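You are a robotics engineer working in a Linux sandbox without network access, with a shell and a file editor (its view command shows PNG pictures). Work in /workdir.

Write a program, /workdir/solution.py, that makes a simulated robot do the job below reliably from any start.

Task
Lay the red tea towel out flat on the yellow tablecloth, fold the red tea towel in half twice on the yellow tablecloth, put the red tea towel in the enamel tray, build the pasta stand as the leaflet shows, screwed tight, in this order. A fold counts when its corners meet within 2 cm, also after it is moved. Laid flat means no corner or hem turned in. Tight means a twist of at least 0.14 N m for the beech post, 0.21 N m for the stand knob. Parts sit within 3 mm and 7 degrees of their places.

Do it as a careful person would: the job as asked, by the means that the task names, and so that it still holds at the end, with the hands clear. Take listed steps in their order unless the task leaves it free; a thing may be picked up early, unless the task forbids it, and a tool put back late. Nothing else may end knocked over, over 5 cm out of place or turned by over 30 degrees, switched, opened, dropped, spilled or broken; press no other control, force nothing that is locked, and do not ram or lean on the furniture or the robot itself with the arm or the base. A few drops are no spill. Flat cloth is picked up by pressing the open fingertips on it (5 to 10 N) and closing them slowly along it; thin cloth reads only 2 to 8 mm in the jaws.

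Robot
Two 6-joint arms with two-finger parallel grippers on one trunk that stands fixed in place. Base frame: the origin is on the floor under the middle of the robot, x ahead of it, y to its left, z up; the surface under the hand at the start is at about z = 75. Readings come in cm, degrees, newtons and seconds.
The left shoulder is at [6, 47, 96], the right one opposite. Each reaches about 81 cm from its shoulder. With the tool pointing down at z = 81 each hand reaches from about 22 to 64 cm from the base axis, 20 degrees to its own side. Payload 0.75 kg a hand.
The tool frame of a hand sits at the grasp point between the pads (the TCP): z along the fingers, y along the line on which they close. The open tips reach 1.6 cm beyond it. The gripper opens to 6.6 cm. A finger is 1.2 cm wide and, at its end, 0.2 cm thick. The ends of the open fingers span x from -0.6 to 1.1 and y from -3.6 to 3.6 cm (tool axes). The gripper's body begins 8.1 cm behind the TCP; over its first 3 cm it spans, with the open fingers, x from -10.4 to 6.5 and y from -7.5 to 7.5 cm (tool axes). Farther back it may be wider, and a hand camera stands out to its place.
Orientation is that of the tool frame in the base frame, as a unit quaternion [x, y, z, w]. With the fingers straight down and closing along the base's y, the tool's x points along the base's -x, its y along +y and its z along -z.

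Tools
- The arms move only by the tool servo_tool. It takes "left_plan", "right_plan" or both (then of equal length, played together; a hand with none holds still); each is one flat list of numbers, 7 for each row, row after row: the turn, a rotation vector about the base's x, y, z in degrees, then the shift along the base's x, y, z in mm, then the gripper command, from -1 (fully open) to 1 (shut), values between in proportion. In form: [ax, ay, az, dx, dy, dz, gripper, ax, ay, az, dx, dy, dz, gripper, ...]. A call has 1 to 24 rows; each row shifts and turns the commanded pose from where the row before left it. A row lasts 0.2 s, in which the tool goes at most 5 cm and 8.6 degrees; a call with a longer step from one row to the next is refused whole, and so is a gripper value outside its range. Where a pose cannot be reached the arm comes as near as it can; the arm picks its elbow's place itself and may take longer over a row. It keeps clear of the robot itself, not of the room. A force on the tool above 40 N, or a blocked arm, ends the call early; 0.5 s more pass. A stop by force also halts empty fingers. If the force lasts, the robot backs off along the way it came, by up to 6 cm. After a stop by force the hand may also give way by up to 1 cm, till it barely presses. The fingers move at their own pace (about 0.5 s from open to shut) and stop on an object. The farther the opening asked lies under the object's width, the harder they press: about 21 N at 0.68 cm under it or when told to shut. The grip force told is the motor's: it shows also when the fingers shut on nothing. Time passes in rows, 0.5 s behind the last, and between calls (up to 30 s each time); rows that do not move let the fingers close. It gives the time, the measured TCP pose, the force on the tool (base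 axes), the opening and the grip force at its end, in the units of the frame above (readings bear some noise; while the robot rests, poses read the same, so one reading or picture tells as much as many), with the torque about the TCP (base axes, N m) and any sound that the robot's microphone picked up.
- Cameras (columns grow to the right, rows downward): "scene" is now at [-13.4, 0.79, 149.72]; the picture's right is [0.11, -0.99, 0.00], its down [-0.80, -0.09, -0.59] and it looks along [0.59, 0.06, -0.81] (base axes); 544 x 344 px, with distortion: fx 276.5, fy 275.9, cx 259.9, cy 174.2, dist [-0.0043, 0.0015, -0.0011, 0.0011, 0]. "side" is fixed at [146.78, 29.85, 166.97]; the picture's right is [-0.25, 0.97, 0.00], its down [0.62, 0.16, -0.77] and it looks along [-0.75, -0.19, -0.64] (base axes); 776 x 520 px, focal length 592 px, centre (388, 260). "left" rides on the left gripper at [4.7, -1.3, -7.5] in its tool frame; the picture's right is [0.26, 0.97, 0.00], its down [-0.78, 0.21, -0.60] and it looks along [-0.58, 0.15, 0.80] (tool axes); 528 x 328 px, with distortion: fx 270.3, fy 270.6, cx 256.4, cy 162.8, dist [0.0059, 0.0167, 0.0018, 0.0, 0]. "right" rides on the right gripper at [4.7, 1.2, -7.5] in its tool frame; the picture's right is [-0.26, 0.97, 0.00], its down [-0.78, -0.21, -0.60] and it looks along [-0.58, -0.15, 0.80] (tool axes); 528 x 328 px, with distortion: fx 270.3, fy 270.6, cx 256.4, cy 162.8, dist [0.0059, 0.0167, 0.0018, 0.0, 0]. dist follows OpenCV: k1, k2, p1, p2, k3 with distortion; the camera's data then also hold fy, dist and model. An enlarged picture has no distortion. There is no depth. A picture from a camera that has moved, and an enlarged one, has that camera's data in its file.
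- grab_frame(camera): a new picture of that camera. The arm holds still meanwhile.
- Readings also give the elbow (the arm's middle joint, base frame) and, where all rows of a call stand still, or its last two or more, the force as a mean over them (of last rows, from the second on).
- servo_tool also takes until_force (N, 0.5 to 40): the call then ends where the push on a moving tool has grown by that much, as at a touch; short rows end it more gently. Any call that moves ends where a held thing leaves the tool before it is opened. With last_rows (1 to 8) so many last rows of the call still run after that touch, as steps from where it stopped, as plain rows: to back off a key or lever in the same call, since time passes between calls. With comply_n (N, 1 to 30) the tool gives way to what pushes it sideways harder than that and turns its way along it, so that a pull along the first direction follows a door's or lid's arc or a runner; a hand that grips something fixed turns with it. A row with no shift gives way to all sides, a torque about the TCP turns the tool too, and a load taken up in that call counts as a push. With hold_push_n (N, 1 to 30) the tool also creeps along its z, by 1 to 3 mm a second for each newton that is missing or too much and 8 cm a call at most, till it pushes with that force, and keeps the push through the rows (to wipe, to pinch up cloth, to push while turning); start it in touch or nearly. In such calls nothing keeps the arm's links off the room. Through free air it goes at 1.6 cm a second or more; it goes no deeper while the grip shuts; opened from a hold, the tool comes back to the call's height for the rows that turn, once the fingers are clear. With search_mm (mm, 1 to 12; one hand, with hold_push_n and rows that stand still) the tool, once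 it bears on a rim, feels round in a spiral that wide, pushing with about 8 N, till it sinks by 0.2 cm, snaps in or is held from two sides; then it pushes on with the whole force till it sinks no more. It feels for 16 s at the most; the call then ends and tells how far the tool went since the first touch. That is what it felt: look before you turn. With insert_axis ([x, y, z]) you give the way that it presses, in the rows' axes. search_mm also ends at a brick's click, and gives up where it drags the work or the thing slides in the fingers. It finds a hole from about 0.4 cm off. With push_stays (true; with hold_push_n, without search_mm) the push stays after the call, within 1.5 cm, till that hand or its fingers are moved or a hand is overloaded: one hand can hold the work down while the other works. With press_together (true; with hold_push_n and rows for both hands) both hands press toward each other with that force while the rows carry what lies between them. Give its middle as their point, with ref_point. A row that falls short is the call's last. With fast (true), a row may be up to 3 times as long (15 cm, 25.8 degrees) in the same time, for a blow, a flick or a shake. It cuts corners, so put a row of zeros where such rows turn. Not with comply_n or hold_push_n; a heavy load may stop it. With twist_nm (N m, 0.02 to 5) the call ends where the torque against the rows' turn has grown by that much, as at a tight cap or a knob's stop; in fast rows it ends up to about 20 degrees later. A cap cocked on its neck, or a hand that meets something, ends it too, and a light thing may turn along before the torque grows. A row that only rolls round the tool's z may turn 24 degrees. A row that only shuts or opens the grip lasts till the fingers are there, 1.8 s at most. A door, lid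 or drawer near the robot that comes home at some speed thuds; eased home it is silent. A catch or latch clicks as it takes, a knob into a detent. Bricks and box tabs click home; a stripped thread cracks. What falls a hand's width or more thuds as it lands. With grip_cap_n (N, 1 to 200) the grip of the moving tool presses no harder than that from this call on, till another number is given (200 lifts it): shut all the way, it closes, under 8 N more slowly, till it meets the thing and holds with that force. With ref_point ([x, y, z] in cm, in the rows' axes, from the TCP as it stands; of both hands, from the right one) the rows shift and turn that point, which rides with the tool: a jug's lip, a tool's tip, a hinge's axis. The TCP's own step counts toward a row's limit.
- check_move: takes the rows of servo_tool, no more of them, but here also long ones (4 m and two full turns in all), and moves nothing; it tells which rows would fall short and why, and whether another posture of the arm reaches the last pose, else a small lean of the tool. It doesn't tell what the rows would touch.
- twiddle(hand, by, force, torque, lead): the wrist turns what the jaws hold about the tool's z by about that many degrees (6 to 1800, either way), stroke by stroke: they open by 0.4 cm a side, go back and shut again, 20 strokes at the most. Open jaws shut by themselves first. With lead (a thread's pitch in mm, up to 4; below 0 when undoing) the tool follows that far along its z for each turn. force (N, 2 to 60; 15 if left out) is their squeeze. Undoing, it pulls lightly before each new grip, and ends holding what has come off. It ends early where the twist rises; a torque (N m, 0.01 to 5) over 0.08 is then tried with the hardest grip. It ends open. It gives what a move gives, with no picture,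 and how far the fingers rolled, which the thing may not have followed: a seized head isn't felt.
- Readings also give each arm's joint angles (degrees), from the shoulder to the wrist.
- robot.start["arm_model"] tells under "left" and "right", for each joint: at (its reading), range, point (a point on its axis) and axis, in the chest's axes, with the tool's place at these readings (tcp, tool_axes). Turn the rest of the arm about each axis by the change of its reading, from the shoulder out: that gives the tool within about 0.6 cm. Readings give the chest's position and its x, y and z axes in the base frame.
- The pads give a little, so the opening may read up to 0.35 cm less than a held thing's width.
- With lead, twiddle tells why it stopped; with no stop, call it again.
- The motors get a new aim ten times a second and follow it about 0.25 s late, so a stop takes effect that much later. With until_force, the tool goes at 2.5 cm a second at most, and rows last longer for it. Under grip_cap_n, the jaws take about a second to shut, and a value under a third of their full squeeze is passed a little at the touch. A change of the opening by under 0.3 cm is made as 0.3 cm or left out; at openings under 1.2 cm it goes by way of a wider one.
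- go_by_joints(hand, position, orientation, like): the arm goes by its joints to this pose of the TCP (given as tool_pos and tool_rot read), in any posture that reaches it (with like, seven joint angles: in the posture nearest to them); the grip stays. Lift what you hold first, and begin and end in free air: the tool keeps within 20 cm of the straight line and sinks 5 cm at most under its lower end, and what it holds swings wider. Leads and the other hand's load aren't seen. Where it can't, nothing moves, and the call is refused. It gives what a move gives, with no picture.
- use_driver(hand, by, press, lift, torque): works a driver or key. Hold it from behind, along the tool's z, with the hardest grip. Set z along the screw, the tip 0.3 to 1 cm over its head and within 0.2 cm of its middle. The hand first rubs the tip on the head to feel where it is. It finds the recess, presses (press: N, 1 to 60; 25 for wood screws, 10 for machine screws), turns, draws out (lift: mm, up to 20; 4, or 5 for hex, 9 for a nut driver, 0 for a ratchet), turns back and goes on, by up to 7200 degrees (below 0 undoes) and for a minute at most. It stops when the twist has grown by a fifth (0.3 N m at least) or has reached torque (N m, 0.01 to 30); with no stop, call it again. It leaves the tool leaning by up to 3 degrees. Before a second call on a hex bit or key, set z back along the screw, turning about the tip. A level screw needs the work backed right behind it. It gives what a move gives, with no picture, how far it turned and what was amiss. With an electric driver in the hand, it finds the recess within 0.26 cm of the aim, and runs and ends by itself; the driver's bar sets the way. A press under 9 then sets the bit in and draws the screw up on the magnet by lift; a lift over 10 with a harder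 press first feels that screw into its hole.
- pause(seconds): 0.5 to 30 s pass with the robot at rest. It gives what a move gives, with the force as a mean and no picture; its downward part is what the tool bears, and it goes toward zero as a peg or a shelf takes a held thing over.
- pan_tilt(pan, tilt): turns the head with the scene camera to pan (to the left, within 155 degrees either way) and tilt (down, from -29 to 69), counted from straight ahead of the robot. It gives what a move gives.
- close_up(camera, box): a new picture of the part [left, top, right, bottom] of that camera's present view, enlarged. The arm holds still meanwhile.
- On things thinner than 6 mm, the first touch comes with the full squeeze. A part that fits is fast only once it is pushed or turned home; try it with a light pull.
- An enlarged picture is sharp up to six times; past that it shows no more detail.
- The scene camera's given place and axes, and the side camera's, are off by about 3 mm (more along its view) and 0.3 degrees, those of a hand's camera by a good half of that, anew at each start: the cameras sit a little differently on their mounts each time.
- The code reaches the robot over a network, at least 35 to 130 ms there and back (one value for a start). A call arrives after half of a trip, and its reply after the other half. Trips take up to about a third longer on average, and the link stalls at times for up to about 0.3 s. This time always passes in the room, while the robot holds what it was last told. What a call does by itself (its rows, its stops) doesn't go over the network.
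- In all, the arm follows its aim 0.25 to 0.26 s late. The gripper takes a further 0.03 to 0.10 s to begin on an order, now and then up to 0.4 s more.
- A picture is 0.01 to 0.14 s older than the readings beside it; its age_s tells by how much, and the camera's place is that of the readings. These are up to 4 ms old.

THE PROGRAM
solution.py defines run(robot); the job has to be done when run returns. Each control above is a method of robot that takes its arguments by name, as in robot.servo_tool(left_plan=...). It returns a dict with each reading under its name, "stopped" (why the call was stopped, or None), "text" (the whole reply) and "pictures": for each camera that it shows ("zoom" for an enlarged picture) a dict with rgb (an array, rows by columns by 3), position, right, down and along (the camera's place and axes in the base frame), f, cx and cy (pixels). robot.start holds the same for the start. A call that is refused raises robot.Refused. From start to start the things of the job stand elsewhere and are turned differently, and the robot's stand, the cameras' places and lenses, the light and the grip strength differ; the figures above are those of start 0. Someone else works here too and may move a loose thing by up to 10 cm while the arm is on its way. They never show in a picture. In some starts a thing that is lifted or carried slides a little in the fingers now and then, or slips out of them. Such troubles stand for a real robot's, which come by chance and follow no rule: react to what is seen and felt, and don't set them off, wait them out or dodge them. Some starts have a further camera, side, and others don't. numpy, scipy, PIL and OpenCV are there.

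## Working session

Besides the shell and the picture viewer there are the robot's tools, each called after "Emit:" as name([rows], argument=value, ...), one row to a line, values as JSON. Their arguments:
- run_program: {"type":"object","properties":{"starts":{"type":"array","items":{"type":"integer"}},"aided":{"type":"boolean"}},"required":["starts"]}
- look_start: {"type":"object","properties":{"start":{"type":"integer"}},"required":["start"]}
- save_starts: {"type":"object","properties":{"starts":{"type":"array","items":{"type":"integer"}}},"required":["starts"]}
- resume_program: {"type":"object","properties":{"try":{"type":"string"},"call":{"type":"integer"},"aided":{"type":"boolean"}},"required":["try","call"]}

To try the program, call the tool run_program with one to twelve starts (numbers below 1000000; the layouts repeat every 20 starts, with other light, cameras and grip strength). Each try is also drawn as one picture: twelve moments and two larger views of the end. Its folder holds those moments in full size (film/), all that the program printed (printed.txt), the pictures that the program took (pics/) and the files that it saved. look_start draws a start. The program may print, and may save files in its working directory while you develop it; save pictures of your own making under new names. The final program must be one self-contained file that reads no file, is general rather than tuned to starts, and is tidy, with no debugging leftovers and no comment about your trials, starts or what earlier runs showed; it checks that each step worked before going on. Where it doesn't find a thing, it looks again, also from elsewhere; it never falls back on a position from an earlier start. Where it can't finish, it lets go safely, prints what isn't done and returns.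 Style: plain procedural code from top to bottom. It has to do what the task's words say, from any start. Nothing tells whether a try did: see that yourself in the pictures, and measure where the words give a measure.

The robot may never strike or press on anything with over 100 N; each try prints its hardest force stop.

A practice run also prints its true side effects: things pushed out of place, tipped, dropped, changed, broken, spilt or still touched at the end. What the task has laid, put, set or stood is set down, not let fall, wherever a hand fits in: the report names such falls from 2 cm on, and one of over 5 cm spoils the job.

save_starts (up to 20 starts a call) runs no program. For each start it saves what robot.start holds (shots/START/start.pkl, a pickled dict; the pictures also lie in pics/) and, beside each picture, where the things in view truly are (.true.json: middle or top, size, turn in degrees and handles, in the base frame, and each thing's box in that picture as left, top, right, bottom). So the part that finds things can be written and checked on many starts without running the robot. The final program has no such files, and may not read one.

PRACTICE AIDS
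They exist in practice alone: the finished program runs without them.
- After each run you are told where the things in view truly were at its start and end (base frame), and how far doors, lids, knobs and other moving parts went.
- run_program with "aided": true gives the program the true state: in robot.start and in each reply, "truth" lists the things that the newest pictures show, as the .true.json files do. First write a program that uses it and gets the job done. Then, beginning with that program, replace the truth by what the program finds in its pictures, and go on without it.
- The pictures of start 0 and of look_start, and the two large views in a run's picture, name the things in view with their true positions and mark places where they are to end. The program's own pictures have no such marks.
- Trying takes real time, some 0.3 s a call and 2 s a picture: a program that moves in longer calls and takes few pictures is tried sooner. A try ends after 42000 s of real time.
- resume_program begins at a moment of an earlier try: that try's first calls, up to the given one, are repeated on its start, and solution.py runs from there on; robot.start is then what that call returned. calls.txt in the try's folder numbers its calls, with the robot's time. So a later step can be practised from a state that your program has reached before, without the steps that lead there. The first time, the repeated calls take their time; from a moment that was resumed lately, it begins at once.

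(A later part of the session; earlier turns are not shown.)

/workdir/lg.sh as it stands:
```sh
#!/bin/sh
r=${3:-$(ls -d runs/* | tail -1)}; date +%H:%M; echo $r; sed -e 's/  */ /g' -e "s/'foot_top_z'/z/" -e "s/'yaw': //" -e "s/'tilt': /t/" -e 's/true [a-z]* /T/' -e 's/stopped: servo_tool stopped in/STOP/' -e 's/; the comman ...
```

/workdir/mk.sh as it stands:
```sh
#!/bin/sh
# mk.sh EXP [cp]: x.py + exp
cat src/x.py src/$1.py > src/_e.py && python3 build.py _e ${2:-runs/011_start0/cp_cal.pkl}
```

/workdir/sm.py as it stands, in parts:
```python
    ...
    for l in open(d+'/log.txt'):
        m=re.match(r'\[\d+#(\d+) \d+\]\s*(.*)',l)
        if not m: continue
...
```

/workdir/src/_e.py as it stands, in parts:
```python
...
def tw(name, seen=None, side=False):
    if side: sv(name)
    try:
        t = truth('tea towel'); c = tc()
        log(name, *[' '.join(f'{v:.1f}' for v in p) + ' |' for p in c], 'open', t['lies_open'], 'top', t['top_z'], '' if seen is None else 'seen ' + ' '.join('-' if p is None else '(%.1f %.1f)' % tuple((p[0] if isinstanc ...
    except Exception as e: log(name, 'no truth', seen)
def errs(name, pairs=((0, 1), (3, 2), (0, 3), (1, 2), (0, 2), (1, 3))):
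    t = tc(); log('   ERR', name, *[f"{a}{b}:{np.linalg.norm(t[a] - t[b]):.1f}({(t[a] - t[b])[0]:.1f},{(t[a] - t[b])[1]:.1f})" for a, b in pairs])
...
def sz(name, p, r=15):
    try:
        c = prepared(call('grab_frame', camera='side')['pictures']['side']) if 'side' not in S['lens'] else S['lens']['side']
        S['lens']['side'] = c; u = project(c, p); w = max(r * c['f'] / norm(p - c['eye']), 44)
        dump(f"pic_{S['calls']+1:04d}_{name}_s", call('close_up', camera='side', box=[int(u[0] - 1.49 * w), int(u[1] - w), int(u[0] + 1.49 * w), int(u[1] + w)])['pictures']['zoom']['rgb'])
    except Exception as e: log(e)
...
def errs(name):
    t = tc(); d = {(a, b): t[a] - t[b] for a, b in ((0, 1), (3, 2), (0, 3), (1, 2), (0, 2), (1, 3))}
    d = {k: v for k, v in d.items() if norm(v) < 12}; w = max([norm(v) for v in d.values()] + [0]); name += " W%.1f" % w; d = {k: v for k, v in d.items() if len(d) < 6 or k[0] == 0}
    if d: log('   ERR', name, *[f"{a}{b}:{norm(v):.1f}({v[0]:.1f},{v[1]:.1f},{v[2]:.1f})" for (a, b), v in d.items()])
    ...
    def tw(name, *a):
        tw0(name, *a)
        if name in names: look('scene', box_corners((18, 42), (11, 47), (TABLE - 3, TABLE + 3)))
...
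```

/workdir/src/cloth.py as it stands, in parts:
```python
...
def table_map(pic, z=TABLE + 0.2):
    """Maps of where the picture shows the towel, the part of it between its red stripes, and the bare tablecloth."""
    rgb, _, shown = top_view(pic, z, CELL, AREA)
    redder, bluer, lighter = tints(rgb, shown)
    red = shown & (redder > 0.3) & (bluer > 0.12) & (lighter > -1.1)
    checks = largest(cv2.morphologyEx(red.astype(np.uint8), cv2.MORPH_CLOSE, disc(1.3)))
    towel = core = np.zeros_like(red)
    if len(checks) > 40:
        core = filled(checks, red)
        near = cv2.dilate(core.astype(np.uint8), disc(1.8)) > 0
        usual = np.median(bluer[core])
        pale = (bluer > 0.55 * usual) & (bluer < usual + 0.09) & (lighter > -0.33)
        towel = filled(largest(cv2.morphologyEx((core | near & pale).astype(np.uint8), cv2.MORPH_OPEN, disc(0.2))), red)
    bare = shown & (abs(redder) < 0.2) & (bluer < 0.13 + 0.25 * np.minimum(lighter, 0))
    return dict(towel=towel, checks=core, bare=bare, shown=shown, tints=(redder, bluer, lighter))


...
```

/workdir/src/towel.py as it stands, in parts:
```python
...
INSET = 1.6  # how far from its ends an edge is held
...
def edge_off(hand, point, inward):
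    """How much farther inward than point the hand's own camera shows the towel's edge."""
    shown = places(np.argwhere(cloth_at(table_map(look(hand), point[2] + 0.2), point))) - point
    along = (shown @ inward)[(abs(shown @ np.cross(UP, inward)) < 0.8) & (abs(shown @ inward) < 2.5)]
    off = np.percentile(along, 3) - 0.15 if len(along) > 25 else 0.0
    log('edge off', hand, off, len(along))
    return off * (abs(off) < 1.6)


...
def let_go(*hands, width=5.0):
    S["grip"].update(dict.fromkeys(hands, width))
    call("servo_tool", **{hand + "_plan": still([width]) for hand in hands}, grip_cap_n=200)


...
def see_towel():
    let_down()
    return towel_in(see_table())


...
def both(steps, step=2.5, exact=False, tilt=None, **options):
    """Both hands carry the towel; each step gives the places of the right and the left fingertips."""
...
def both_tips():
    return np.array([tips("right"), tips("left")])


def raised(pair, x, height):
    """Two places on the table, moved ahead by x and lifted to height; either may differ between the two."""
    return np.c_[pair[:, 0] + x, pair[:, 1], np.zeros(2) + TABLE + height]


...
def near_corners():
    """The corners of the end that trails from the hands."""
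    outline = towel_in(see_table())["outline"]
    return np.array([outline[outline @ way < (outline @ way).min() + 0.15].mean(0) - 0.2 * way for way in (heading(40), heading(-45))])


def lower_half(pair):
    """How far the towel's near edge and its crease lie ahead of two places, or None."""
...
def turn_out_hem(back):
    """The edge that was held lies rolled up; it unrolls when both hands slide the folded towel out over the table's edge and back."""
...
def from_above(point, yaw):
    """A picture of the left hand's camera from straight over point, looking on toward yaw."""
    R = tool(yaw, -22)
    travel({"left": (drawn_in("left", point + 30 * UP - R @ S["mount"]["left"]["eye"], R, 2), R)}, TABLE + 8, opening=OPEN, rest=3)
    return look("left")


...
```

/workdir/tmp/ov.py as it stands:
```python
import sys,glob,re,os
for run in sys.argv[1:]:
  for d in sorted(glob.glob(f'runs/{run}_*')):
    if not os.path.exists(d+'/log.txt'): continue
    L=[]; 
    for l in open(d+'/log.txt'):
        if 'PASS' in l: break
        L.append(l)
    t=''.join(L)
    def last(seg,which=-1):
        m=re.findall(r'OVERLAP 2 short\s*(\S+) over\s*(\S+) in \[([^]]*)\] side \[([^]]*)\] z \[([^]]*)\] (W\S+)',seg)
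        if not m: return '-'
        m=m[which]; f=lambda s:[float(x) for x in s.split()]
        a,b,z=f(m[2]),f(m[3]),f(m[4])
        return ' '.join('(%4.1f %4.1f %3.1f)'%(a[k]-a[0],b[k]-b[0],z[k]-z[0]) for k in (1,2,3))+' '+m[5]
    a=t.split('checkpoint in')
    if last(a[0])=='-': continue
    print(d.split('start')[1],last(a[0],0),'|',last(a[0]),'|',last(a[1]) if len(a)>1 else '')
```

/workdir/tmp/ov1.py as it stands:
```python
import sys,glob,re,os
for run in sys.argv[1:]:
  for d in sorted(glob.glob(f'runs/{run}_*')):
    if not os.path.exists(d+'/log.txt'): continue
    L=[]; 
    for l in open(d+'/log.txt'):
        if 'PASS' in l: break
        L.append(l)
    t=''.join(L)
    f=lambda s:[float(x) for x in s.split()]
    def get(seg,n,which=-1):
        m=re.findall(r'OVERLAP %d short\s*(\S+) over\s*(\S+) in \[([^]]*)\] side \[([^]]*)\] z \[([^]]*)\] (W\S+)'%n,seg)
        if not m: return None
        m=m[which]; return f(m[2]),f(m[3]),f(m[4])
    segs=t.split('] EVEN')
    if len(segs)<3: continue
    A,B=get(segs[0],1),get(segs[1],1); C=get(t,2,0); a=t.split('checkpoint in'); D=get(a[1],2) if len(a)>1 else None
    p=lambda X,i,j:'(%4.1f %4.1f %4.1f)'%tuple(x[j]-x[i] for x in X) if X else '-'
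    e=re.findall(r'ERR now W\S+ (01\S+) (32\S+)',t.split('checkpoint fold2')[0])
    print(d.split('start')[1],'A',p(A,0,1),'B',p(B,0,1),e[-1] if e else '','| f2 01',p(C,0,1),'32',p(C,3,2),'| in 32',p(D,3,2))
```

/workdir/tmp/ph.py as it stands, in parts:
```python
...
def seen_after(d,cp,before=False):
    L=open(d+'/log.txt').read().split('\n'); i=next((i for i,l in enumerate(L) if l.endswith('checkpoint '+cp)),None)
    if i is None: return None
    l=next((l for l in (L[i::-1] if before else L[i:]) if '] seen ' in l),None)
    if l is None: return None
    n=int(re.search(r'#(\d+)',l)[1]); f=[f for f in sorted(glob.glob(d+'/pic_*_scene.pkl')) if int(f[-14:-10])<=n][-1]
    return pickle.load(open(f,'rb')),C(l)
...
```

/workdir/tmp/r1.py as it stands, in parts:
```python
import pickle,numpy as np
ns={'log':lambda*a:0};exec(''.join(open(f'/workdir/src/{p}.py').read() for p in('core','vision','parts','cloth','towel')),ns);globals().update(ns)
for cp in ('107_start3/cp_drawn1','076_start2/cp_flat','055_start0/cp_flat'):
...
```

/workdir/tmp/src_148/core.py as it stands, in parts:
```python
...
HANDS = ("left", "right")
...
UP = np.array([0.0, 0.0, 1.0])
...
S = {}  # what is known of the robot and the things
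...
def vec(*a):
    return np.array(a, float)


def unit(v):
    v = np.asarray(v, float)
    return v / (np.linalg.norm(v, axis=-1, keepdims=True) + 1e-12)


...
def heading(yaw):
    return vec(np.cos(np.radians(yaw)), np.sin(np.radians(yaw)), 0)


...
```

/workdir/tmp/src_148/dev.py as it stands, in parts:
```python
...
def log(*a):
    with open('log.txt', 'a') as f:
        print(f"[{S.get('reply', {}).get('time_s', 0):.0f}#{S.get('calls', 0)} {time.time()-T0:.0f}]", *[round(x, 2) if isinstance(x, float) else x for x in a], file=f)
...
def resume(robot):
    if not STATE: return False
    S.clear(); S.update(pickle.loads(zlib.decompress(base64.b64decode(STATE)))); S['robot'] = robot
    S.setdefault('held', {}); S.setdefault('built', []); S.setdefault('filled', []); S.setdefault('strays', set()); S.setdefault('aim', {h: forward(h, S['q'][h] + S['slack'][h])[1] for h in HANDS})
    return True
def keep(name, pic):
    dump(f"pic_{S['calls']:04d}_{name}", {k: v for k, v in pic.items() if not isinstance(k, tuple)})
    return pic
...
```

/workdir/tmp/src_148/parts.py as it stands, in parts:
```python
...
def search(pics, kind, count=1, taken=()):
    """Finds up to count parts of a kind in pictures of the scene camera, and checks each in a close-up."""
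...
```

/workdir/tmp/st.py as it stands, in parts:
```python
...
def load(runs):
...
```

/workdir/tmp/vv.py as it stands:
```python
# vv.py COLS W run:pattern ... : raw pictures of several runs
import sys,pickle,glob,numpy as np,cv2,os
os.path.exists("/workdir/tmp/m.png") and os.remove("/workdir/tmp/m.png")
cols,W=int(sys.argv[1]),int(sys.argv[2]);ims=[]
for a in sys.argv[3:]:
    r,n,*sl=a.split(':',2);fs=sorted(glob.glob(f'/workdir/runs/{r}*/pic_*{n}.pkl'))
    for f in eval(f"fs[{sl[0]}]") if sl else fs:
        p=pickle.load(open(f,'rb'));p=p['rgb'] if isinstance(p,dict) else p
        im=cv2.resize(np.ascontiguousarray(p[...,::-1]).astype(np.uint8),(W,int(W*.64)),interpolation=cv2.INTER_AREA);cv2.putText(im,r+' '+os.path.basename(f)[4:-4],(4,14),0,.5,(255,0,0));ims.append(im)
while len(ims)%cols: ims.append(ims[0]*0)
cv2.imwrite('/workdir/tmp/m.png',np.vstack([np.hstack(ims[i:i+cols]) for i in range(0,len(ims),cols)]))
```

View /workdir/tmp/m.png

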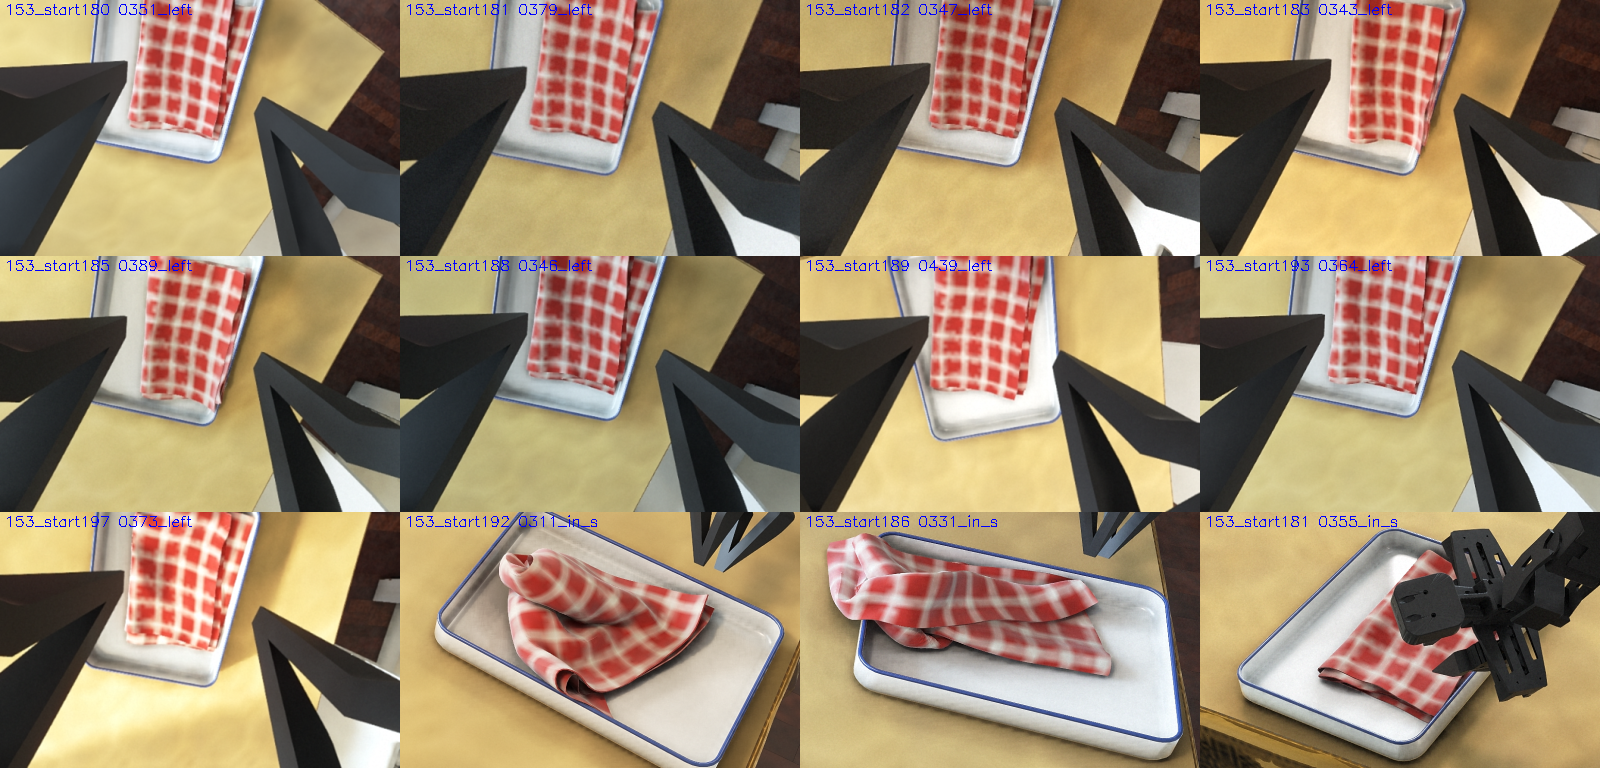

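```bash
cd /workdir && cat > tmp/pk.py <<'E'
# top views centred on the towel: pk.py RUN 'regex of log line' offset starts...   (last scene picture at or before that call + offset)
import sys,pickle,glob,re,os,numpy as np,cv2
ns={'log':lambda *a:0};exec(''.join(open(f'/workdir/src/{p}.py').read() for p in ('core','vision','parts','cloth')),ns)
run=sys.argv[1];pats=sys.argv[2].split(',');starts=sys.argv[3:];rows=[]
H=float(os.environ.get('H',13));cell=2*H/(1600/len(starts))
for pat in pats:
    pat,k=pat.split('@');k=int(k);ims=[]
    for s in starts:
        d=f'/workdir/runs/{run}_start{s}';m=re.search(r'#(\d+) \d+\]\s*'+pat,open(d+'/log.txt').read());n=int(round(2*H/cell))
        im=np.zeros((n,n,3),np.uint8)
        if m:
            fs=sorted(glob.glob(d+'/pic_*_scene.pkl'));i=sum(int(f.split('pic_')[1][:4])<=int(m[1]) for f in fs)-1+k
            if i<len(fs):
                p=pickle.load(open(fs[i],'rb'));c=ns['places'](np.argwhere(ns['table_map'](p)['checks']).mean(0)) 
                if np.isfinite(c).all():
                    rgb=ns['top_view'](p,75.6,cell,((c[0]-H,c[0]+H),(c[1]-H,c[1]+H)))[0]
                    im=cv2.resize(np.ascontiguousarray(rgb[::-1,::-1,::-1]).astype(np.uint8),(n,n));cv2.putText(im,s+':'+fs[i].split('pic_')[1][:4],(2,12),0,.45,(255,0,0))
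        ims.append(im)
    rows.append(np.hstack(ims))
cv2.imwrite('/workdir/tmp/m.png',np.vstack(rows))
E
python3 tmp/pk.py 153 'checkpoint fold2@0,checkpoint fold2@1,checkpoint even2@1,checkpoint in@1' 180 181 182 183 185 193 197
```

```text
(no output)
```

View /workdir/tmp/m.png

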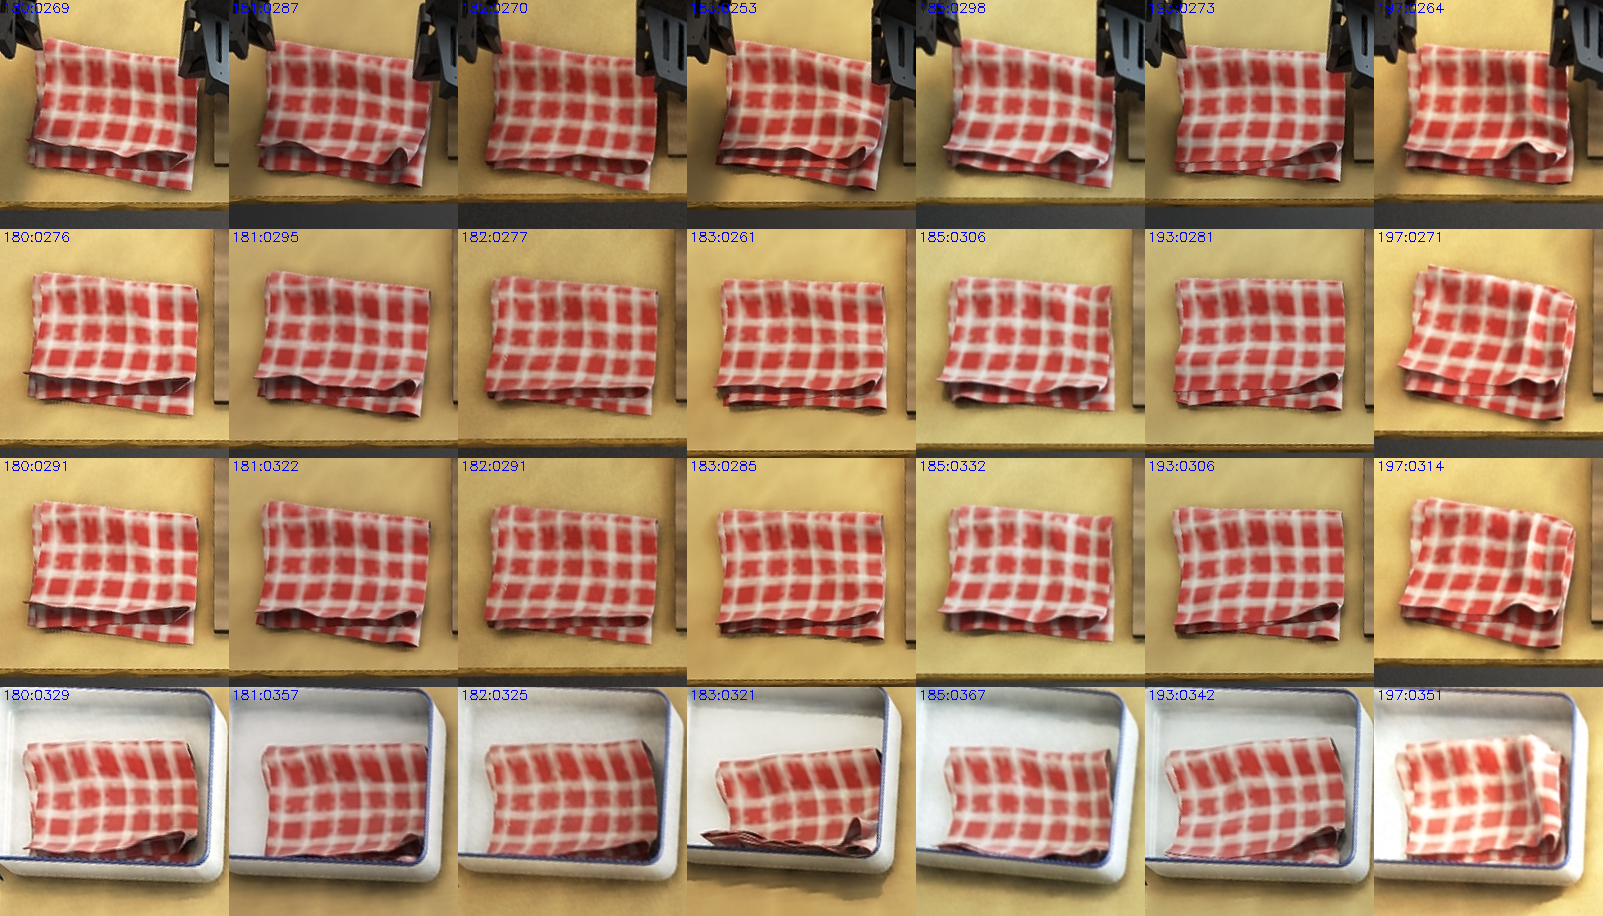

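```bash
cd /workdir && ls runs/153_start193 | grep -E "pic_0(2[4-9]|3[0-4])" | tr '\n' ' '; python3 tmp/vv.py 3 528 153_start193:0283_left 153_start193:0304_left 153_start181:0297_left 153_start183:0263_left 153_start197:0273_left 153_start180:0278_left
```

```text
pic_0240_scene.pkl pic_0247_scene.pkl pic_0249_scene.pkl pic_0250_right.pkl pic_0251_left.pkl pic_0255_left.pkl pic_0257_left.pkl pic_0259_left.pkl pic_0263_scene.pkl pic_0266_scene.pkl pic_0268_scene.pkl pic_0271_scene.pkl pic_0273_scene.pkl pic_0281_scene.pkl pic_0282_scene.pkl pic_0284_left.pkl pic_0286_left.pkl pic_0291_left.pkl pic_0293_left.pkl pic_0304_left.pkl pic_0306_scene.pkl pic_0308_left.pkl pic_0310_scene.pkl pic_0312_scene.pkl pic_0322_left.pkl pic_0324_left.pkl pic_0327_left.pkl pic_0330_left.pkl pic_0332_scene.pkl pic_0340_in_s.pkl pic_0342_scene.pkl pic_0343_scene.pkl pic_0344_scene.pkl pic_0346_scene.pkl 
```

View /workdir/tmp/m.png

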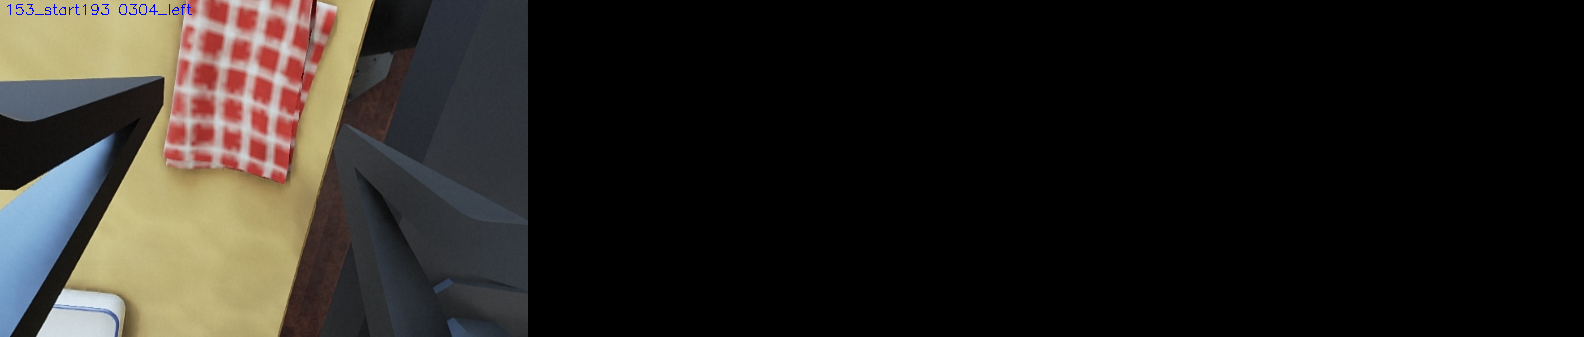

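```bash
cd /workdir && cat lr.sh; ./lr.sh 153_start183 283 312 'stroked|bear|rim|seen|vacated' 170; echo; ./lr.sh 153_start189 344 400 'stroked|bear|rim|seen|vacated' 150 | head -24; echo; ./lr.sh 153_start192 208 253 'stroked|bear|rim|seen|vacated|exact' 170
```

```text
#!/bin/sh
# lr.sh RUN_startK from to [exclude] [width]
./lg.sh "${4:-zzzz}" ${5:-170} runs/$1 | awk -F'[# ]' -v a=$2 -v b=$3 '$2+0>=a && $2+0<=b' | sed 's/^[0-9]*#//'
283 OVERLAP 2 short 0.2 over -0.3 in [0.3 0.5 0.1 0.7] side [-0.3 0.1 0.7 -0.5] z [0.1 0.3 0.6 1.2] W1.5
283 EVEN (3, 2, 2) True
283 checkpoint even2
285 rim 0.17
285 tray (array([52.72, 61. , 75.]), np.float64(86.4))
289 seen 28.2 32.6 75.1 | 28.4 32.2 75.3 | 28.0 31.6 75.6 | 28.7 32.9 76.2 | open 0.27 top 77.2 seen (26.7 13.6) (41.2 13.6) (41.4 32.4) (28.0 31.3)
289 packet [14.54 19.32]
289 ERR now W1.5 01:0.5(-0.2,0.4,-0.2) 03:1.2(-0.5,-0.2,-1.1) 02:1.1(0.2,1.0,-0.5)
289 overhang 77.3 tip [28.02 32.33 75.] yaw 87.77 [-0.75 48.64 0.]
291 vacated 0.0
293 bear left [31.3 27.5 75.2] t-0.08 o0.0 F[0.3 0.3 6.4] right [27.2 -11.8 93.3] t-1.34 o0.0 F[3.2 5.4 -0.6]
295 stroked left [31.2 51.2 75.4] t-1.15 o0.0 F[-2.1 -4. 7.7] right [27.2 -11.8 93.3] t-1.34 o0.0 F[3.3 6. -0.1]
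297 stroked left [31.3 76.2 75.6] t0.01 o0.0 F[-2.8 -4.7 5.9] right [27.2 -11.8 93.3] t-1.34 o0.0 F[3.6 4.1 -1.1]
298 stroked left [31. 77.2 75.5] t1.38 o0.0 F[3.5 3.4 1.2] right [27.2 -11.8 93.3] t-1.34 o0.0 F[1.9 5.6 -0.1]
301 seen 30.8 78.2 69.8 | 30.6 80.3 71.2 | 30.2 80.5 71.8 | 31.3 81.3 72.0 | open 0.27 top 77.2 seen (19.2 68.1) (31.1 59.7) (43.9 76.2) (30.2 80.0)
301 overhang 77.3 tip [31.98 81.91 75.] yaw 49.93 [-1.01 0.08 0.]
302 yaw 46
302 before left [28.3 79. 73.5] t-53.38 o6.6 F[-1.2 -4.4 3.8] right [27.2 -11.8 93.3] t-1.34 o0.0 F[3.6 4.8 -0.3]
303 before 30.8 78.2 69.8 | 30.6 80.3 71.2 | 30.2 80.5 71.8 | 31.3 81.3 72.0 | open 0.27 top 77.2 
304 round left [34.2 78. 74.] t-53.69 o6.6 F[-1. -1.2 -2.8] right [27.2 -11.8 93.3] t-1.34 o0.0 F[3.6 4.8 0.]
305 round 31.7 76.8 71.1 | 30.7 80.8 71.6 | 30.2 80.7 71.9 | 31.4 81.5 72.1 | open 0.27 top 77.2 
307 clamped left [34.5 78.5 74.8] t-53.81 o0.57 F[-0.1 -1.6 2.9] right [27.2 -11.8 93.3] t-1.34 o0.0 F[3.2 5.1 -0.5]
308 ERR CLAMPED W6.0 01:5.4(1.3,-5.2,-0.5) 03:6.0(0.5,-5.9,-0.7) 02:5.5(1.8,-5.2,-0.7)
310 hangs left [34.2 71.1 98.7] t-28.08 o0.45 F[0.3 0.6 -3.7] right [27.2 -11.8 93.3] t-1.34 o0.0 F[3.2 5.3 -0.5]
310 ERR HANGS W5.7 01:5.1(0.8,-2.4,-4.4) 03:5.7(-0.3,-2.5,-5.1) 02:5.3(1.3,-2.2,-4.7)
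310 hangs 32.3 70.7 98.1 | 31.5 73.0 102.5 | 31.0 72.8 102.8 | 32.6 73.2 103.2 | open 0.11 top 103.2 
311 rim 0.18
311 tray [52.72 61. 75.] 86.4

344 OVERLAP 2 short 0.2 over 0.1 in [1. 1.1 0.3 0.9] side [0.2 0.9 1.3 0.] z [0.1 0.3 0.3 1.] W1.6
344 EVEN (3, 2, 2) True
344 checkpoint even2
346 rim 0.17
346 tray (array([53.4, 62.6, 75.]), np.float64(87.6))
350 seen 27.1 32.9 75.1 | 27.1 32.1 75.3 | 26.3 31.8 75.3 | 27.0 33.0 76.0 | open 0.28 top 77.8 seen (25.6 14.7) (39.7 14.2) (40.6 33.6) (26.0 32.
350 packet [14.61 19.42]
350 ERR now W1.6 01:0.7(0.0,0.7,-0.2) 03:0.9(0.1,-0.2,-0.9) 02:1.4(0.8,1.1,-0.2)
350 overhang 77.3 tip [26.02 33.51 75.] yaw 87.97 [1.04 47.45 0.]
352 vacated 0.0
354 bear left [29.2 28.8 75.6] t0.00 o0.0 F[-4.3 3.2 7.6] right [26.8 -11.1 93.5] t-1.04 o0.0 F[2.9 4.4 -0.5]
356 stroked left [30.4 51.5 75.8] t-1.12 o0.0 F[-4.4 -3.7 7.2] right [26.8 -11.1 93.5] t-1.04 o0.0 F[2.9 4.5 -1.6]
358 stroked left [31.1 76.3 76.1] t-0.10 o0.0 F[-2.9 -5.7 5.6] right [26.8 -11.1 93.5] t-1.04 o0.0 F[3. 3.9 -0.5]
359 stroked left [30.8 77.2 76.] t1.01 o0.0 F[3.7 3.5 1.2] right [26.8 -11.1 93.5] t-1.04 o0.0 F[3.1 4.8 -0.5]
362 seen 31.5 78.8 70.9 | 31.2 80.5 73.0 | 30.5 80.5 73.0 | 31.8 81.3 73.3 | open 0.28 top 77.5 seen (18.7 67.9) (30.0 58.6) (43.6 74.6) (29.7 82.
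362 overhang 77.3 tip [30.07 82.88 75.] yaw 51.16 [0.57 -0.89 0.]
364 vacated 0.0
366 bear left [29.8 76.1 76.] t-0.23 o0.0 F[-1.1 -1.8 7.7] right [26.8 -11.1 93.5] t-1.04 o0.0 F[2.8 4.7 -0.8]
367 stroked left [30.3 76.1 76.] t0.38 o0.0 F[1.4 4.8 2.8] right [26.8 -11.1 93.5] t-1.04 o0.0 F[3.5 4.6 -0.7]
368 stroked left [31.1 75.1 76.3] t-0.15 o0.0 F[3. 4.7 -2.9] right [26.8 -11.1 93.5] t-1.04 o0.0 F[1.8 4.6 -0.9]
371 seen 32.2 78.8 70.8 | 32.0 80.5 72.6 | 31.3 80.5 72.6 | 32.9 81.5 73.3 | open 0.27 top 77.6 seen (19.3 68.4) (29.9 58.8) (43.7 73.9) (30.6 82.
371 overhang 77.3 tip [31.06 83.06 75.] yaw 49.29 [-0.23 -1.08 0.]
373 vacated 0.0
375 bear left [30.5 75.9 76.] t0.10 o0.0 F[0.2 -0.2 8.5] right [26.8 -11.1 93.5] t-1.03 o0.0 F[2.7 4.6 -0.8]

208 vacated 0.0
210 bear left [37.7 21.5 75.] t-0.09 o0.0 F[1.2 -0.4 3.8] right [26. -11.7 93.8] t-1.17 o0.0 F[3.4 5.4 -0.6]
211 stroked left [25.5 21.6 75.] t0.16 o0.0 F[6.4 -4.3 6.7] right [26. -11.7 93.8] t-1.17 o0.0 F[2.9 5.4 -0.1]
212 stroked left [24.9 21.7 75.] t-0.52 o0.0 F[4.2 -3.9 0.4] right [26. -11.7 93.8] t-1.17 o0.0 F[3.9 5.3 -1.]
215 seen 22.0 32.8 67.7 | 20.2 31.9 67.5 | 41.8 29.6 75.6 | 42.4 30.4 75.1 | open 0.4 top 76.2 seen (21.6 13.3) (39.0 11.5) (41.8 29.3) (21.3 31.7)
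215 out -8.99 [39.17 12.4 75.] 0.68 56.32
215 planned [39.81 12.7 41.41 26.28]
217 vacated 0.0
218 edge off right 0.31 74
219 edge off left -0.15 103
221 bear left [39.7 26.6 74.9] t1.41 o5.31 F[-5.2 3.5 8.8] right [38.2 13.2 75.5] t0.93 o5.31 F[-5.1 -8.4 4.5]
222 bear left [39.7 26.6 74.9] t1.43 o5.28 F[-6.7 4.3 9.3] right [38.3 13.3 75.5] t1.33 o5.31 F[-5.7 -8.3 7.7]
222 pressed left [39.7 26.6 74.9] t1.43 o5.28 F[-6.7 4.3 9.3] right [38.3 13.3 75.5] t1.33 o5.31 F[-5.7 -8.3 7.7]
224 bear left [37.9 26.7 75.] t0.80 o0.48 F[7.8 -3.9 9.6] right [36.7 13.7 75.5] t0.64 o0.45 F[6.6 5.7 9.]
224 shut left [37.9 26.7 75.] t0.80 o0.48 F[7.8 -3.9 9.6] right [36.7 13.7 75.5] t0.64 o0.45 F[6.6 5.7 9.]
226 bear left [37.6 26.5 75.6] t0.54 o0.35 F[2. -2. -2.7] right [36.2 13.6 75.5] t0.83 o0.42 F[4.9 7.9 -1.7]
227 pinched left [37.6 26.5 75.6] t0.54 o0.35 F[2. -2. -2.7] right [36.2 13.6 75.5] t0.83 o0.42 F[4.9 7.9 -1.7]
227 pinched 22.0 31.6 67.6 | 20.3 30.8 67.8 | 38.5 29.4 79.2 | 39.6 30.1 76.2 | open 0.34 top 79.2 
227 lean 35.79
228 exact? left [43.4 27.6 85.5] t0.70 o0.35 F[-2. 0.5 -4.3] right [43.4 14.6 84.9] t-19.82 o0.38 F[-1.3 -0.3 -2.5]
229 exact? left [43.9 27.5 86.1] t0.34 o0.35 F[-0.7 -0.1 -4.] right [43.6 14.3 85.5] t-20.23 o0.38 F[6.8 12.9 -1.6]
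231 checkpoint drawn2
232 seen 26.9 32.5 75.1 | 26.9 31.9 75.3 | 42.2 30.4 87.7 | 43.5 31.2 84.6 | open 0.34 top 87.7 seen (24.5 15.3) (50.9 15.6) (50.0 32.5) (26.4 31.8)
232 drawn left [42. 27.5 84.] t-0.27 o0.35 F[6.3 -4.1 -0.5] right [42. 14.2 84.6] t-18.55 o0.38 F[0.5 0.1 1.6]
232 drawn 26.9 32.5 75.1 | 26.9 31.9 75.3 | 42.2 30.4 87.7 | 43.5 31.2 84.6 | open 0.34 top 87.7 
232 ERR drawn W3.5 01:0.7(0.0,0.7,-0.2) 32:3.5(1.3,0.9,-3.1)
232 near [23.95 13.57 26.3 31.9] span 13.24
233 exact? left [31.8 27.8 77.1] t8.76 o0.35 F[1.6 -3. 2.6] right [30.1 14.5 77.1] t8.46 o0.38 F[1.1 3.2 4.7]
234 exact? left [31.7 27.8 76.6] t8.96 o0.35 F[-3. 1. 4.7] right [30.2 14.7 76.9] t8.68 o0.38 F[-4.5 -7.2 5.1]
235 SWING [7.96 7.96] edge [-0.02 0.04] excess [0.6 0.5] along [6.1 5.83]
236 exact? left [31.2 27.8 76.5] t8.77 o0.35 F[1.2 -3.1 3.9] right [29.6 14.7 76.6] t9.08 o0.38 F[1. 1.6 5.1]
236 exact? left [31.2 27.8 76.5] t8.77 o0.35 F[1.2 -3.1 3.9] right [29.6 14.7 76.6] t9.08 o0.38 F[1. 1.6 5.1]
237 SWING [8.5 8.71] edge [-0.04 0.03] excess [0.7 0.49] along [5.56 5.3]
238 exact? left [30.7 27.9 76.6] t8.81 o0.35 F[1.4 -2.7 2.4] right [29.4 14.6 76.8] t8.85 o0.38 F[-2.8 -5.5 6.8]
239 exact? left [30.6 28. 76.5] t8.84 o0.35 F[2.2 -1. 2.3] right [29.3 14.7 76.8] t8.77 o0.38 F[1. -1. 6.2]
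240 SWING [9.12 9.27] edge [-0.58 -0.09] excess [-0.07 -0.74] along [5.78 4.82]
241 exact? left [31.2 27.9 76.6] t9.11 o0.35 F[1.9 -2.2 2.5] right [29.3 14.8 76.3] t9.09 o0.38 F[4.9 4.7 6.3]
241 exact? left [31.2 27.9 76.6] t9.11 o0.35 F[1.9 -2.2 2.5] right [29.3 14.8 76.3] t9.09 o0.38 F[4.9 4.7 6.3]
242 SWING [7.98 8.58] edge [-0.58 -0.03] excess [0.28 -0.27] along [6.36 5.39]
242 low left [31.2 27.9 76.6] t9.11 o0.35 F[1.9 -2.2 2.5] right [29.3 14.8 76.3] t9.09 o0.38 F[4.9 4.7 6.3]
242 low 27.1 33.0 75.1 | 27.1 32.2 75.3 | 32.6 30.4 80.5 | 33.5 31.4 77.2 | open 0.26 top 80.5 
245 seen 27.1 32.9 75.1 | 27.1 32.2 75.3 | 35.1 30.6 78.0 | 35.1 31.2 76.7 | open 0.26 top 78.0 seen (22.5 13.9) (36.4 11.8) (39.7 30.9) (26.2 30.8)
245 ERR released W8.8 01:0.6(0.0,0.6,-0.2) 03:8.3(-8.0,1.6,-1.6) 02:8.8(-8.0,2.2,-2.9)
245 checkpoint released
247 vacated 0.0
250 bear left [35.8 28.3 75.3] t-0.54 o0.0 F[0.8 -0.6 5.2] right [33.5 14.4 75.7] t-0.10 o0.0 F[1.7 3.7 5.3]
250 ERR pressed W8.7 01:0.7(-0.1,0.7,-0.2) 03:8.4(-8.1,1.7,-1.6) 02:8.7(-8.0,2.3,-2.6)
251 slid left [24.3 29.4 75.2] t16.04 o0.0 F[6.5 -2.6 8.] right [24.5 15.8 75.7] t17.29 o0.0 F[4.6 3.5 7.3]
251 slid 22.1 32.5 68.9 | 20.0 32.0 69.1 | 23.0 32.0 76.9 | 23.4 32.6 76.4 | open 0.16 top 77.0 
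252 slid left [37.6 29.9 75.2] t1.13 o0.0 F[-5.1 1. 5.8] right [36.8 16. 75.7] t0.08 o0.0 F[-6.7 -6.5 7.7]
252 slid 28.8 33.8 75.1 | 28.8 33.0 75.3 | 37.1 32.2 76.7 | 37.4 33.0 76.6 | open 0.25 top 77.0 
253 checkpoint fold2
```

```bash
cd /workdir && for d in runs/152_* runs/153_*; do awk -v d=${d#*start} '/PASS/{exit} /overhang/{o=$0} /\] before/{b=$0} /round left/{r=$0} /ERR CLAMPED/{sub(/.*overhang/,"",o); sub(/.*before/,"",b); sub(/open.*/,"",b); sub(/.*round left/,"",r); sub(/t-.*/,"",r); gsub(/ +/," ",o); sub(/\[[^[]*$/,"",o); print d,o,b,r,$5; exit}' $d/log.txt; done; python3 tmp/vv.py 4 400 153_start183:0301_left 153_start183:0303_left 153_start183:0305_left 153_start183:0308_left 153_start193:0322_left 153_start193:0324_left 153_start193:0327_left 153_start193:0330_left
```

```text
140  76.5 tip [31.07 81.14 75. ] yaw 51.62    [32.7 77.2 74.1]  W1.8
141  77.3 tip [30.11 80.96 75. ] yaw 49.2    [31.6 78.3 74.2]  W1.4
142  77.1 tip [29.39 81.61 75. ] yaw 63.22    [31.2 77.5 74.2]  W1.5
144  76.9 tip [31.07 79.97 75. ] yaw 50.64    [32.8 77.5 74.1]  W3.1
146  72.3 tip [27.74 77.13 75. ] yaw 69.81    [29.5 72.6 74.1]  W3.4
147  77.9 tip [29.47 81.83 75. ] yaw 52.75    [31.1 78.4 74.1]  W1.8
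170  71.7 tip [29.21 76.96 75. ] yaw 63.24    [30.8 72.1 74. ]  W1.3
180  76.9 tip [29.05 82.22 75. ] yaw 62.95   29.9 78.8 70.8 | 29.7 80.7 71.6 | 29.0 80.0 72.5 | 30.4 81.5 74.1 |   [31.4 77.6 74.1]  W3.3
181  76.7 tip [30.24 80.64 75. ] yaw 58.01   30.8 79.0 71.7 | 30.7 80.2 73.5 | 29.9 79.7 73.9 | 31.3 80.2 76.9 |   [32.5 77.5 74.2]  W1.5
182  76.3 tip [28.61 81.41 75. ] yaw 61.71   30.3 78.2 71.1 | 30.5 80.8 73.3 | 29.3 80.2 73.6 | 30.8 80.7 73.5 |   [30.9 77.  74.1]  W3.3
183  77.3 tip [31.98 81.91 75. ] yaw 49.93   30.8 78.2 69.8 | 30.6 80.3 71.2 | 30.2 80.5 71.8 | 31.3 81.3 72.0 |   [34.2 78.  74. ]  W6.0
185  76.3 tip [32.06 80.55 75. ] yaw 41.78   31.8 79.3 71.6 | 32.3 80.5 72.9 | 31.7 80.5 72.8 | 33.2 81.5 75.4 |   [34.5 77.  74. ]  W2.9
186  71.3 tip [31.12 75.12 75. ] yaw 56.02   29.6 74.0 73.3 | 30.6 75.5 73.9 | 30.2 76.0 77.4 | 29.6 73.2 76.5 |   [33.5 72.  74.2]  W4.5
188  76.5 tip [28.26 80.9 75. ] yaw 64.23   30.5 78.8 71.7 | 30.4 80.2 74.1 | 28.7 79.2 74.7 | 29.8 80.0 75.1 |   [30.7 77.3 74.2]  W2.5
189  77.3 tip [31.27 82.78 75. ] yaw 48.73   32.4 78.8 71.1 | 32.1 80.3 72.9 | 31.3 80.3 73.0 | 32.5 81.0 74.1 |   [33.7 78.1 74.2]  W2.2
192  76.9 tip [29.29 81.84 75. ] yaw 61.27   30.7 79.0 71.1 | 30.4 80.2 73.1 | 37.6 76.8 76.4 | 38.4 77.2 75.7 |   [31.7 77.7 74.1]  W7.9
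193  76.5 tip [29.18 81.52 75. ] yaw 64.45   29.8 79.2 70.8 | 29.8 80.8 73.0 | 28.9 80.2 73.5 | 30.0 81.3 74.0 |   [31.6 77.3 74.1]  W2.6
197  71.3 tip [28.15 75.11 75. ] yaw 65.84   27.7 73.5 74.0 | 28.2 74.7 75.0 | 27.9 74.2 75.6 | 29.0 74.3 76.2 |   [30.5 72.  74.2]  W1.6
```

View /workdir/tmp/m.png

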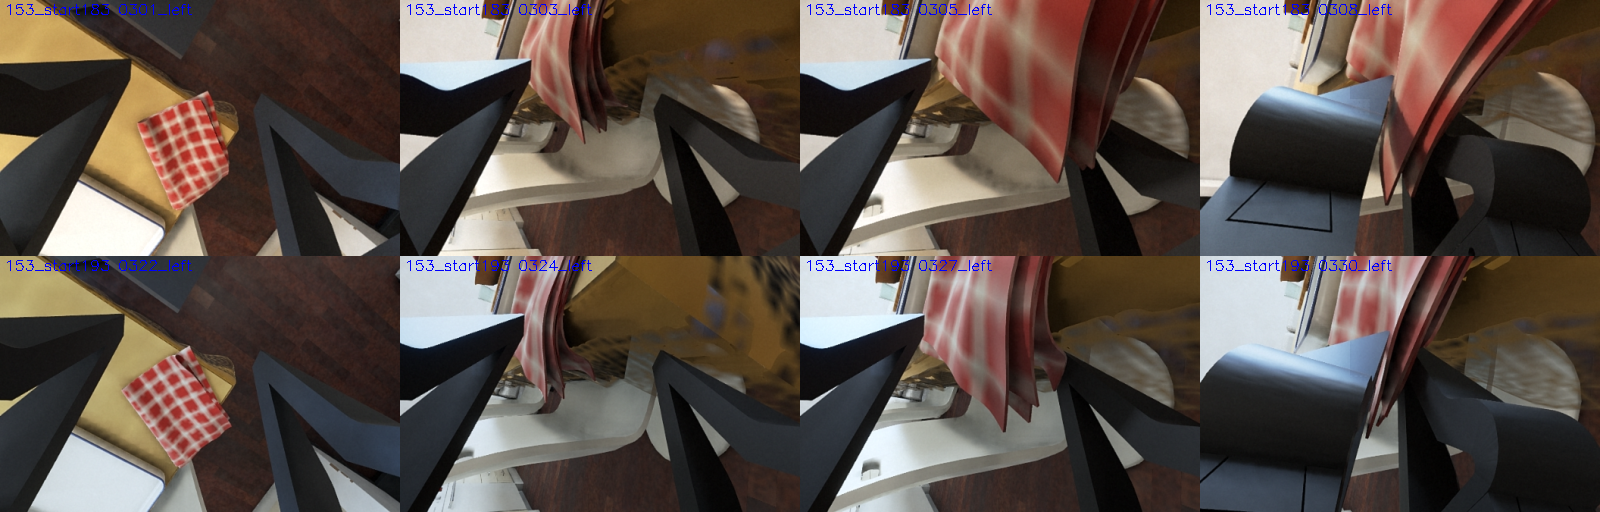

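```bash
cd /workdir
./lr.sh 153_start193 255 279 'stroked|bear|rim|seen|vacated|exact' 150
cat > src/e60.py <<'E'
LIMIT = 2400
def view(name):
    c = see_towel()['corners']; mid = c.mean(0)
    sz(name, mid, 10); errs(name)
    keep(name, from_above(mid + vec(0, -3, 0), -90 + 0))
def swing(pair, u, radii, length=28, tilt=9):
    arc = [(length / 2 - radii * heading(a)[0], np.maximum((radii - 0.8) * heading(a)[1], 1.6)) for a in (85, 62, 40, 20, 0)]
    both([raised(pair + np.outer(along, u), 0, height) for along, height in arc], 1.2, True, tilt)
    edge, crease = lower_half(pair)
    log('SWING', radii, 'edge', edge, 'len', crease - edge, 'along', (both_tips() - pair) @ u - edge); sz('sw', pair.mean(0) + 8 * u, 10)
    return pair + np.outer(edge, u)
def _run(robot):
    resume(robot); span = S['span']
    near = near_corners(); v = unit(near[1] - near[0])
    pair, u = near[1] - np.outer(2 * INSET - 0.2 + vec(span, 0), v), np.cross(v, UP)
    for r in ((8.8, 8.6), (9.6, 8.8), (10.4, 8.8)):
        pair = swing(pair, u, vec(*r))
    tw('low'); let_go(*HANDS, width=3.2)
    view('released')
    turn_out_hem(16.5)
    view('dehemmed')
E
./mk.sh e60 runs/153_start193/cp_drawn2.pkl
```

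```text
256 bear left [36.9 27. 75.1] t0.60 o0.72 F[7.8 -3.4 9.4] right [35.3 13.7 75.4] t0.73 o0.8 F[8. 8.4 9.1]
256 shut left [36.9 27. 75.1] t0.60 o0.72 F[7.8 -3.4 9.4] right [35.3 13.7 75.4] t0.73 o0.8 F[8. 8.4 9.1]
258 bear left [36.7 26.8 75.7] t0.71 o0.64 F[2.9 -2.7 -1.6] right [34.7 13.7 75.4] t0.70 o0.6 F[3.4 5.2 -0.1]
259 pinched left [36.7 26.8 75.7] t0.71 o0.64 F[2.9 -2.7 -1.6] right [34.7 13.7 75.4] t0.70 o0.6 F[3.4 5.2 -0.1]
259 pinched 20.8 32.2 66.4 | 20.3 32.0 66.3 | 38.3 29.2 76.6 | 38.6 30.4 76.0 | open 0.33 top 77.8 
259 lean 33.71
260 exact? left [43.7 27.5 85.5] t0.47 o0.64 F[-5.6 1.3 -0.1] right [43.6 14.4 84.9] t-20.21 o0.4 F[-5.3 -5.8 -0.1]
261 exact? left [44.2 27.4 86.2] t0.17 o0.64 F[-1.8 -3. -3.9] right [44. 14.2 85.9] t-21.16 o0.4 F[7.8 13.6 -2.3]
262 checkpoint drawn2
263 seen 26.2 31.4 76.2 | 26.3 31.1 76.1 | 43.5 30.2 84.9 | 43.5 31.4 84.2 | open 0.34 top 86.0 seen (24.2 12.1) (48.2 14.8) (49.4 34.4) (25.3 30.
263 drawn left [42.1 27.6 84.] t0.03 o0.64 F[5.5 -6.3 -0.8] right [41.8 14.1 84.1] t-19.08 o0.4 F[1.6 8. 0.4]
263 drawn 26.2 31.4 76.2 | 26.3 31.1 76.1 | 43.5 30.2 84.9 | 43.5 31.4 84.2 | open 0.34 top 86.0 
263 ERR drawn W1.4 01:0.3(-0.1,0.3,0.1) 32:1.4(0.0,1.2,-0.7)
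263 near [24.55 12.57 26.06 31.01] span 13.52
264 exact? left [31.8 27.2 77.] t8.35 o0.64 F[1.1 -5. 3.4] right [30.8 13.4 77.5] t8.43 o0.4 F[1.3 6.2 0.9]
265 exact? left [31.8 27.3 76.9] t8.47 o0.64 F[1.3 -3. 3.1] right [30.6 13.7 76.6] t9.02 o0.4 F[-4.8 -5.5 1.3]
266 SWING [7.96 7.96] edge [-0.07 -0.2] excess [1.29 0.51] along [5.97 6.18]
267 exact? left [31. 27.3 76.6] t8.92 o0.64 F[2.2 -2.7 3.6] right [29.7 13.6 76.5] t8.45 o0.4 F[1.2 3.3 1.7]
267 exact? left [31. 27.3 76.6] t8.92 o0.64 F[2.2 -2.7 3.6] right [29.7 13.6 76.5] t8.45 o0.4 F[1.2 3.3 1.7]
268 SWING [9.18 8.56] edge [0.01 -0.] excess [0.61 0.28] along [5.11 5.42]
268 low left [31. 27.3 76.6] t8.92 o0.64 F[2.2 -2.7 3.6] right [29.7 13.6 76.5] t8.45 o0.4 F[1.2 3.3 1.7]
268 low 26.3 31.4 76.2 | 26.3 31.1 76.1 | 32.7 29.9 77.2 | 32.9 30.9 76.5 | open 0.27 top 78.5 
271 seen 26.0 31.6 75.7 | 26.3 31.1 75.6 | 25.5 30.4 75.9 | 26.8 31.6 75.7 | open 0.27 top 77.5 seen (24.4 13.2) (38.8 11.9) (39.9 31.3) (25.7 31.
271 ERR released W1.8 01:0.6(-0.3,0.5,0.1) 03:0.8(-0.8,0.0,0.0) 02:1.4(0.5,1.3,-0.2)
271 checkpoint released
273 vacated 0.0
276 bear left [36.1 28.5 75.4] t-0.38 o0.0 F[-0.1 -0.1 6.6] right [35.8 14.3 75.8] t-1.12 o0.0 F[4. 6.3 0.]
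276 ERR pressed W1.9 01:0.6(-0.3,0.5,0.1) 03:0.8(-0.8,0.0,0.1) 02:1.4(0.5,1.3,-0.2)
277 slid left [24.6 29.5 75.3] t15.06 o0.0 F[7.4 -2.3 9.3] right [25.1 16. 75.6] t15.62 o0.0 F[4.5 4.8 6.2]
277 slid 21.6 30.8 68.1 | 19.5 30.6 68.6 | 19.1 29.6 68.6 | 17.8 31.4 70.7 | open 0.22 top 76.8 
278 slid left [37.8 29.9 75.4] t0.99 o0.0 F[-5.9 1.4 7.4] right [37.4 15.7 76.1] t0.16 o0.0 F[-5.8 -8.2 10.3]
278 slid 27.4 32.6 75.7 | 27.7 32.2 75.7 | 27.0 31.4 75.6 | 28.6 33.0 75.6 | open 0.27 top 77.4 
279 checkpoint fold2
call 262
```

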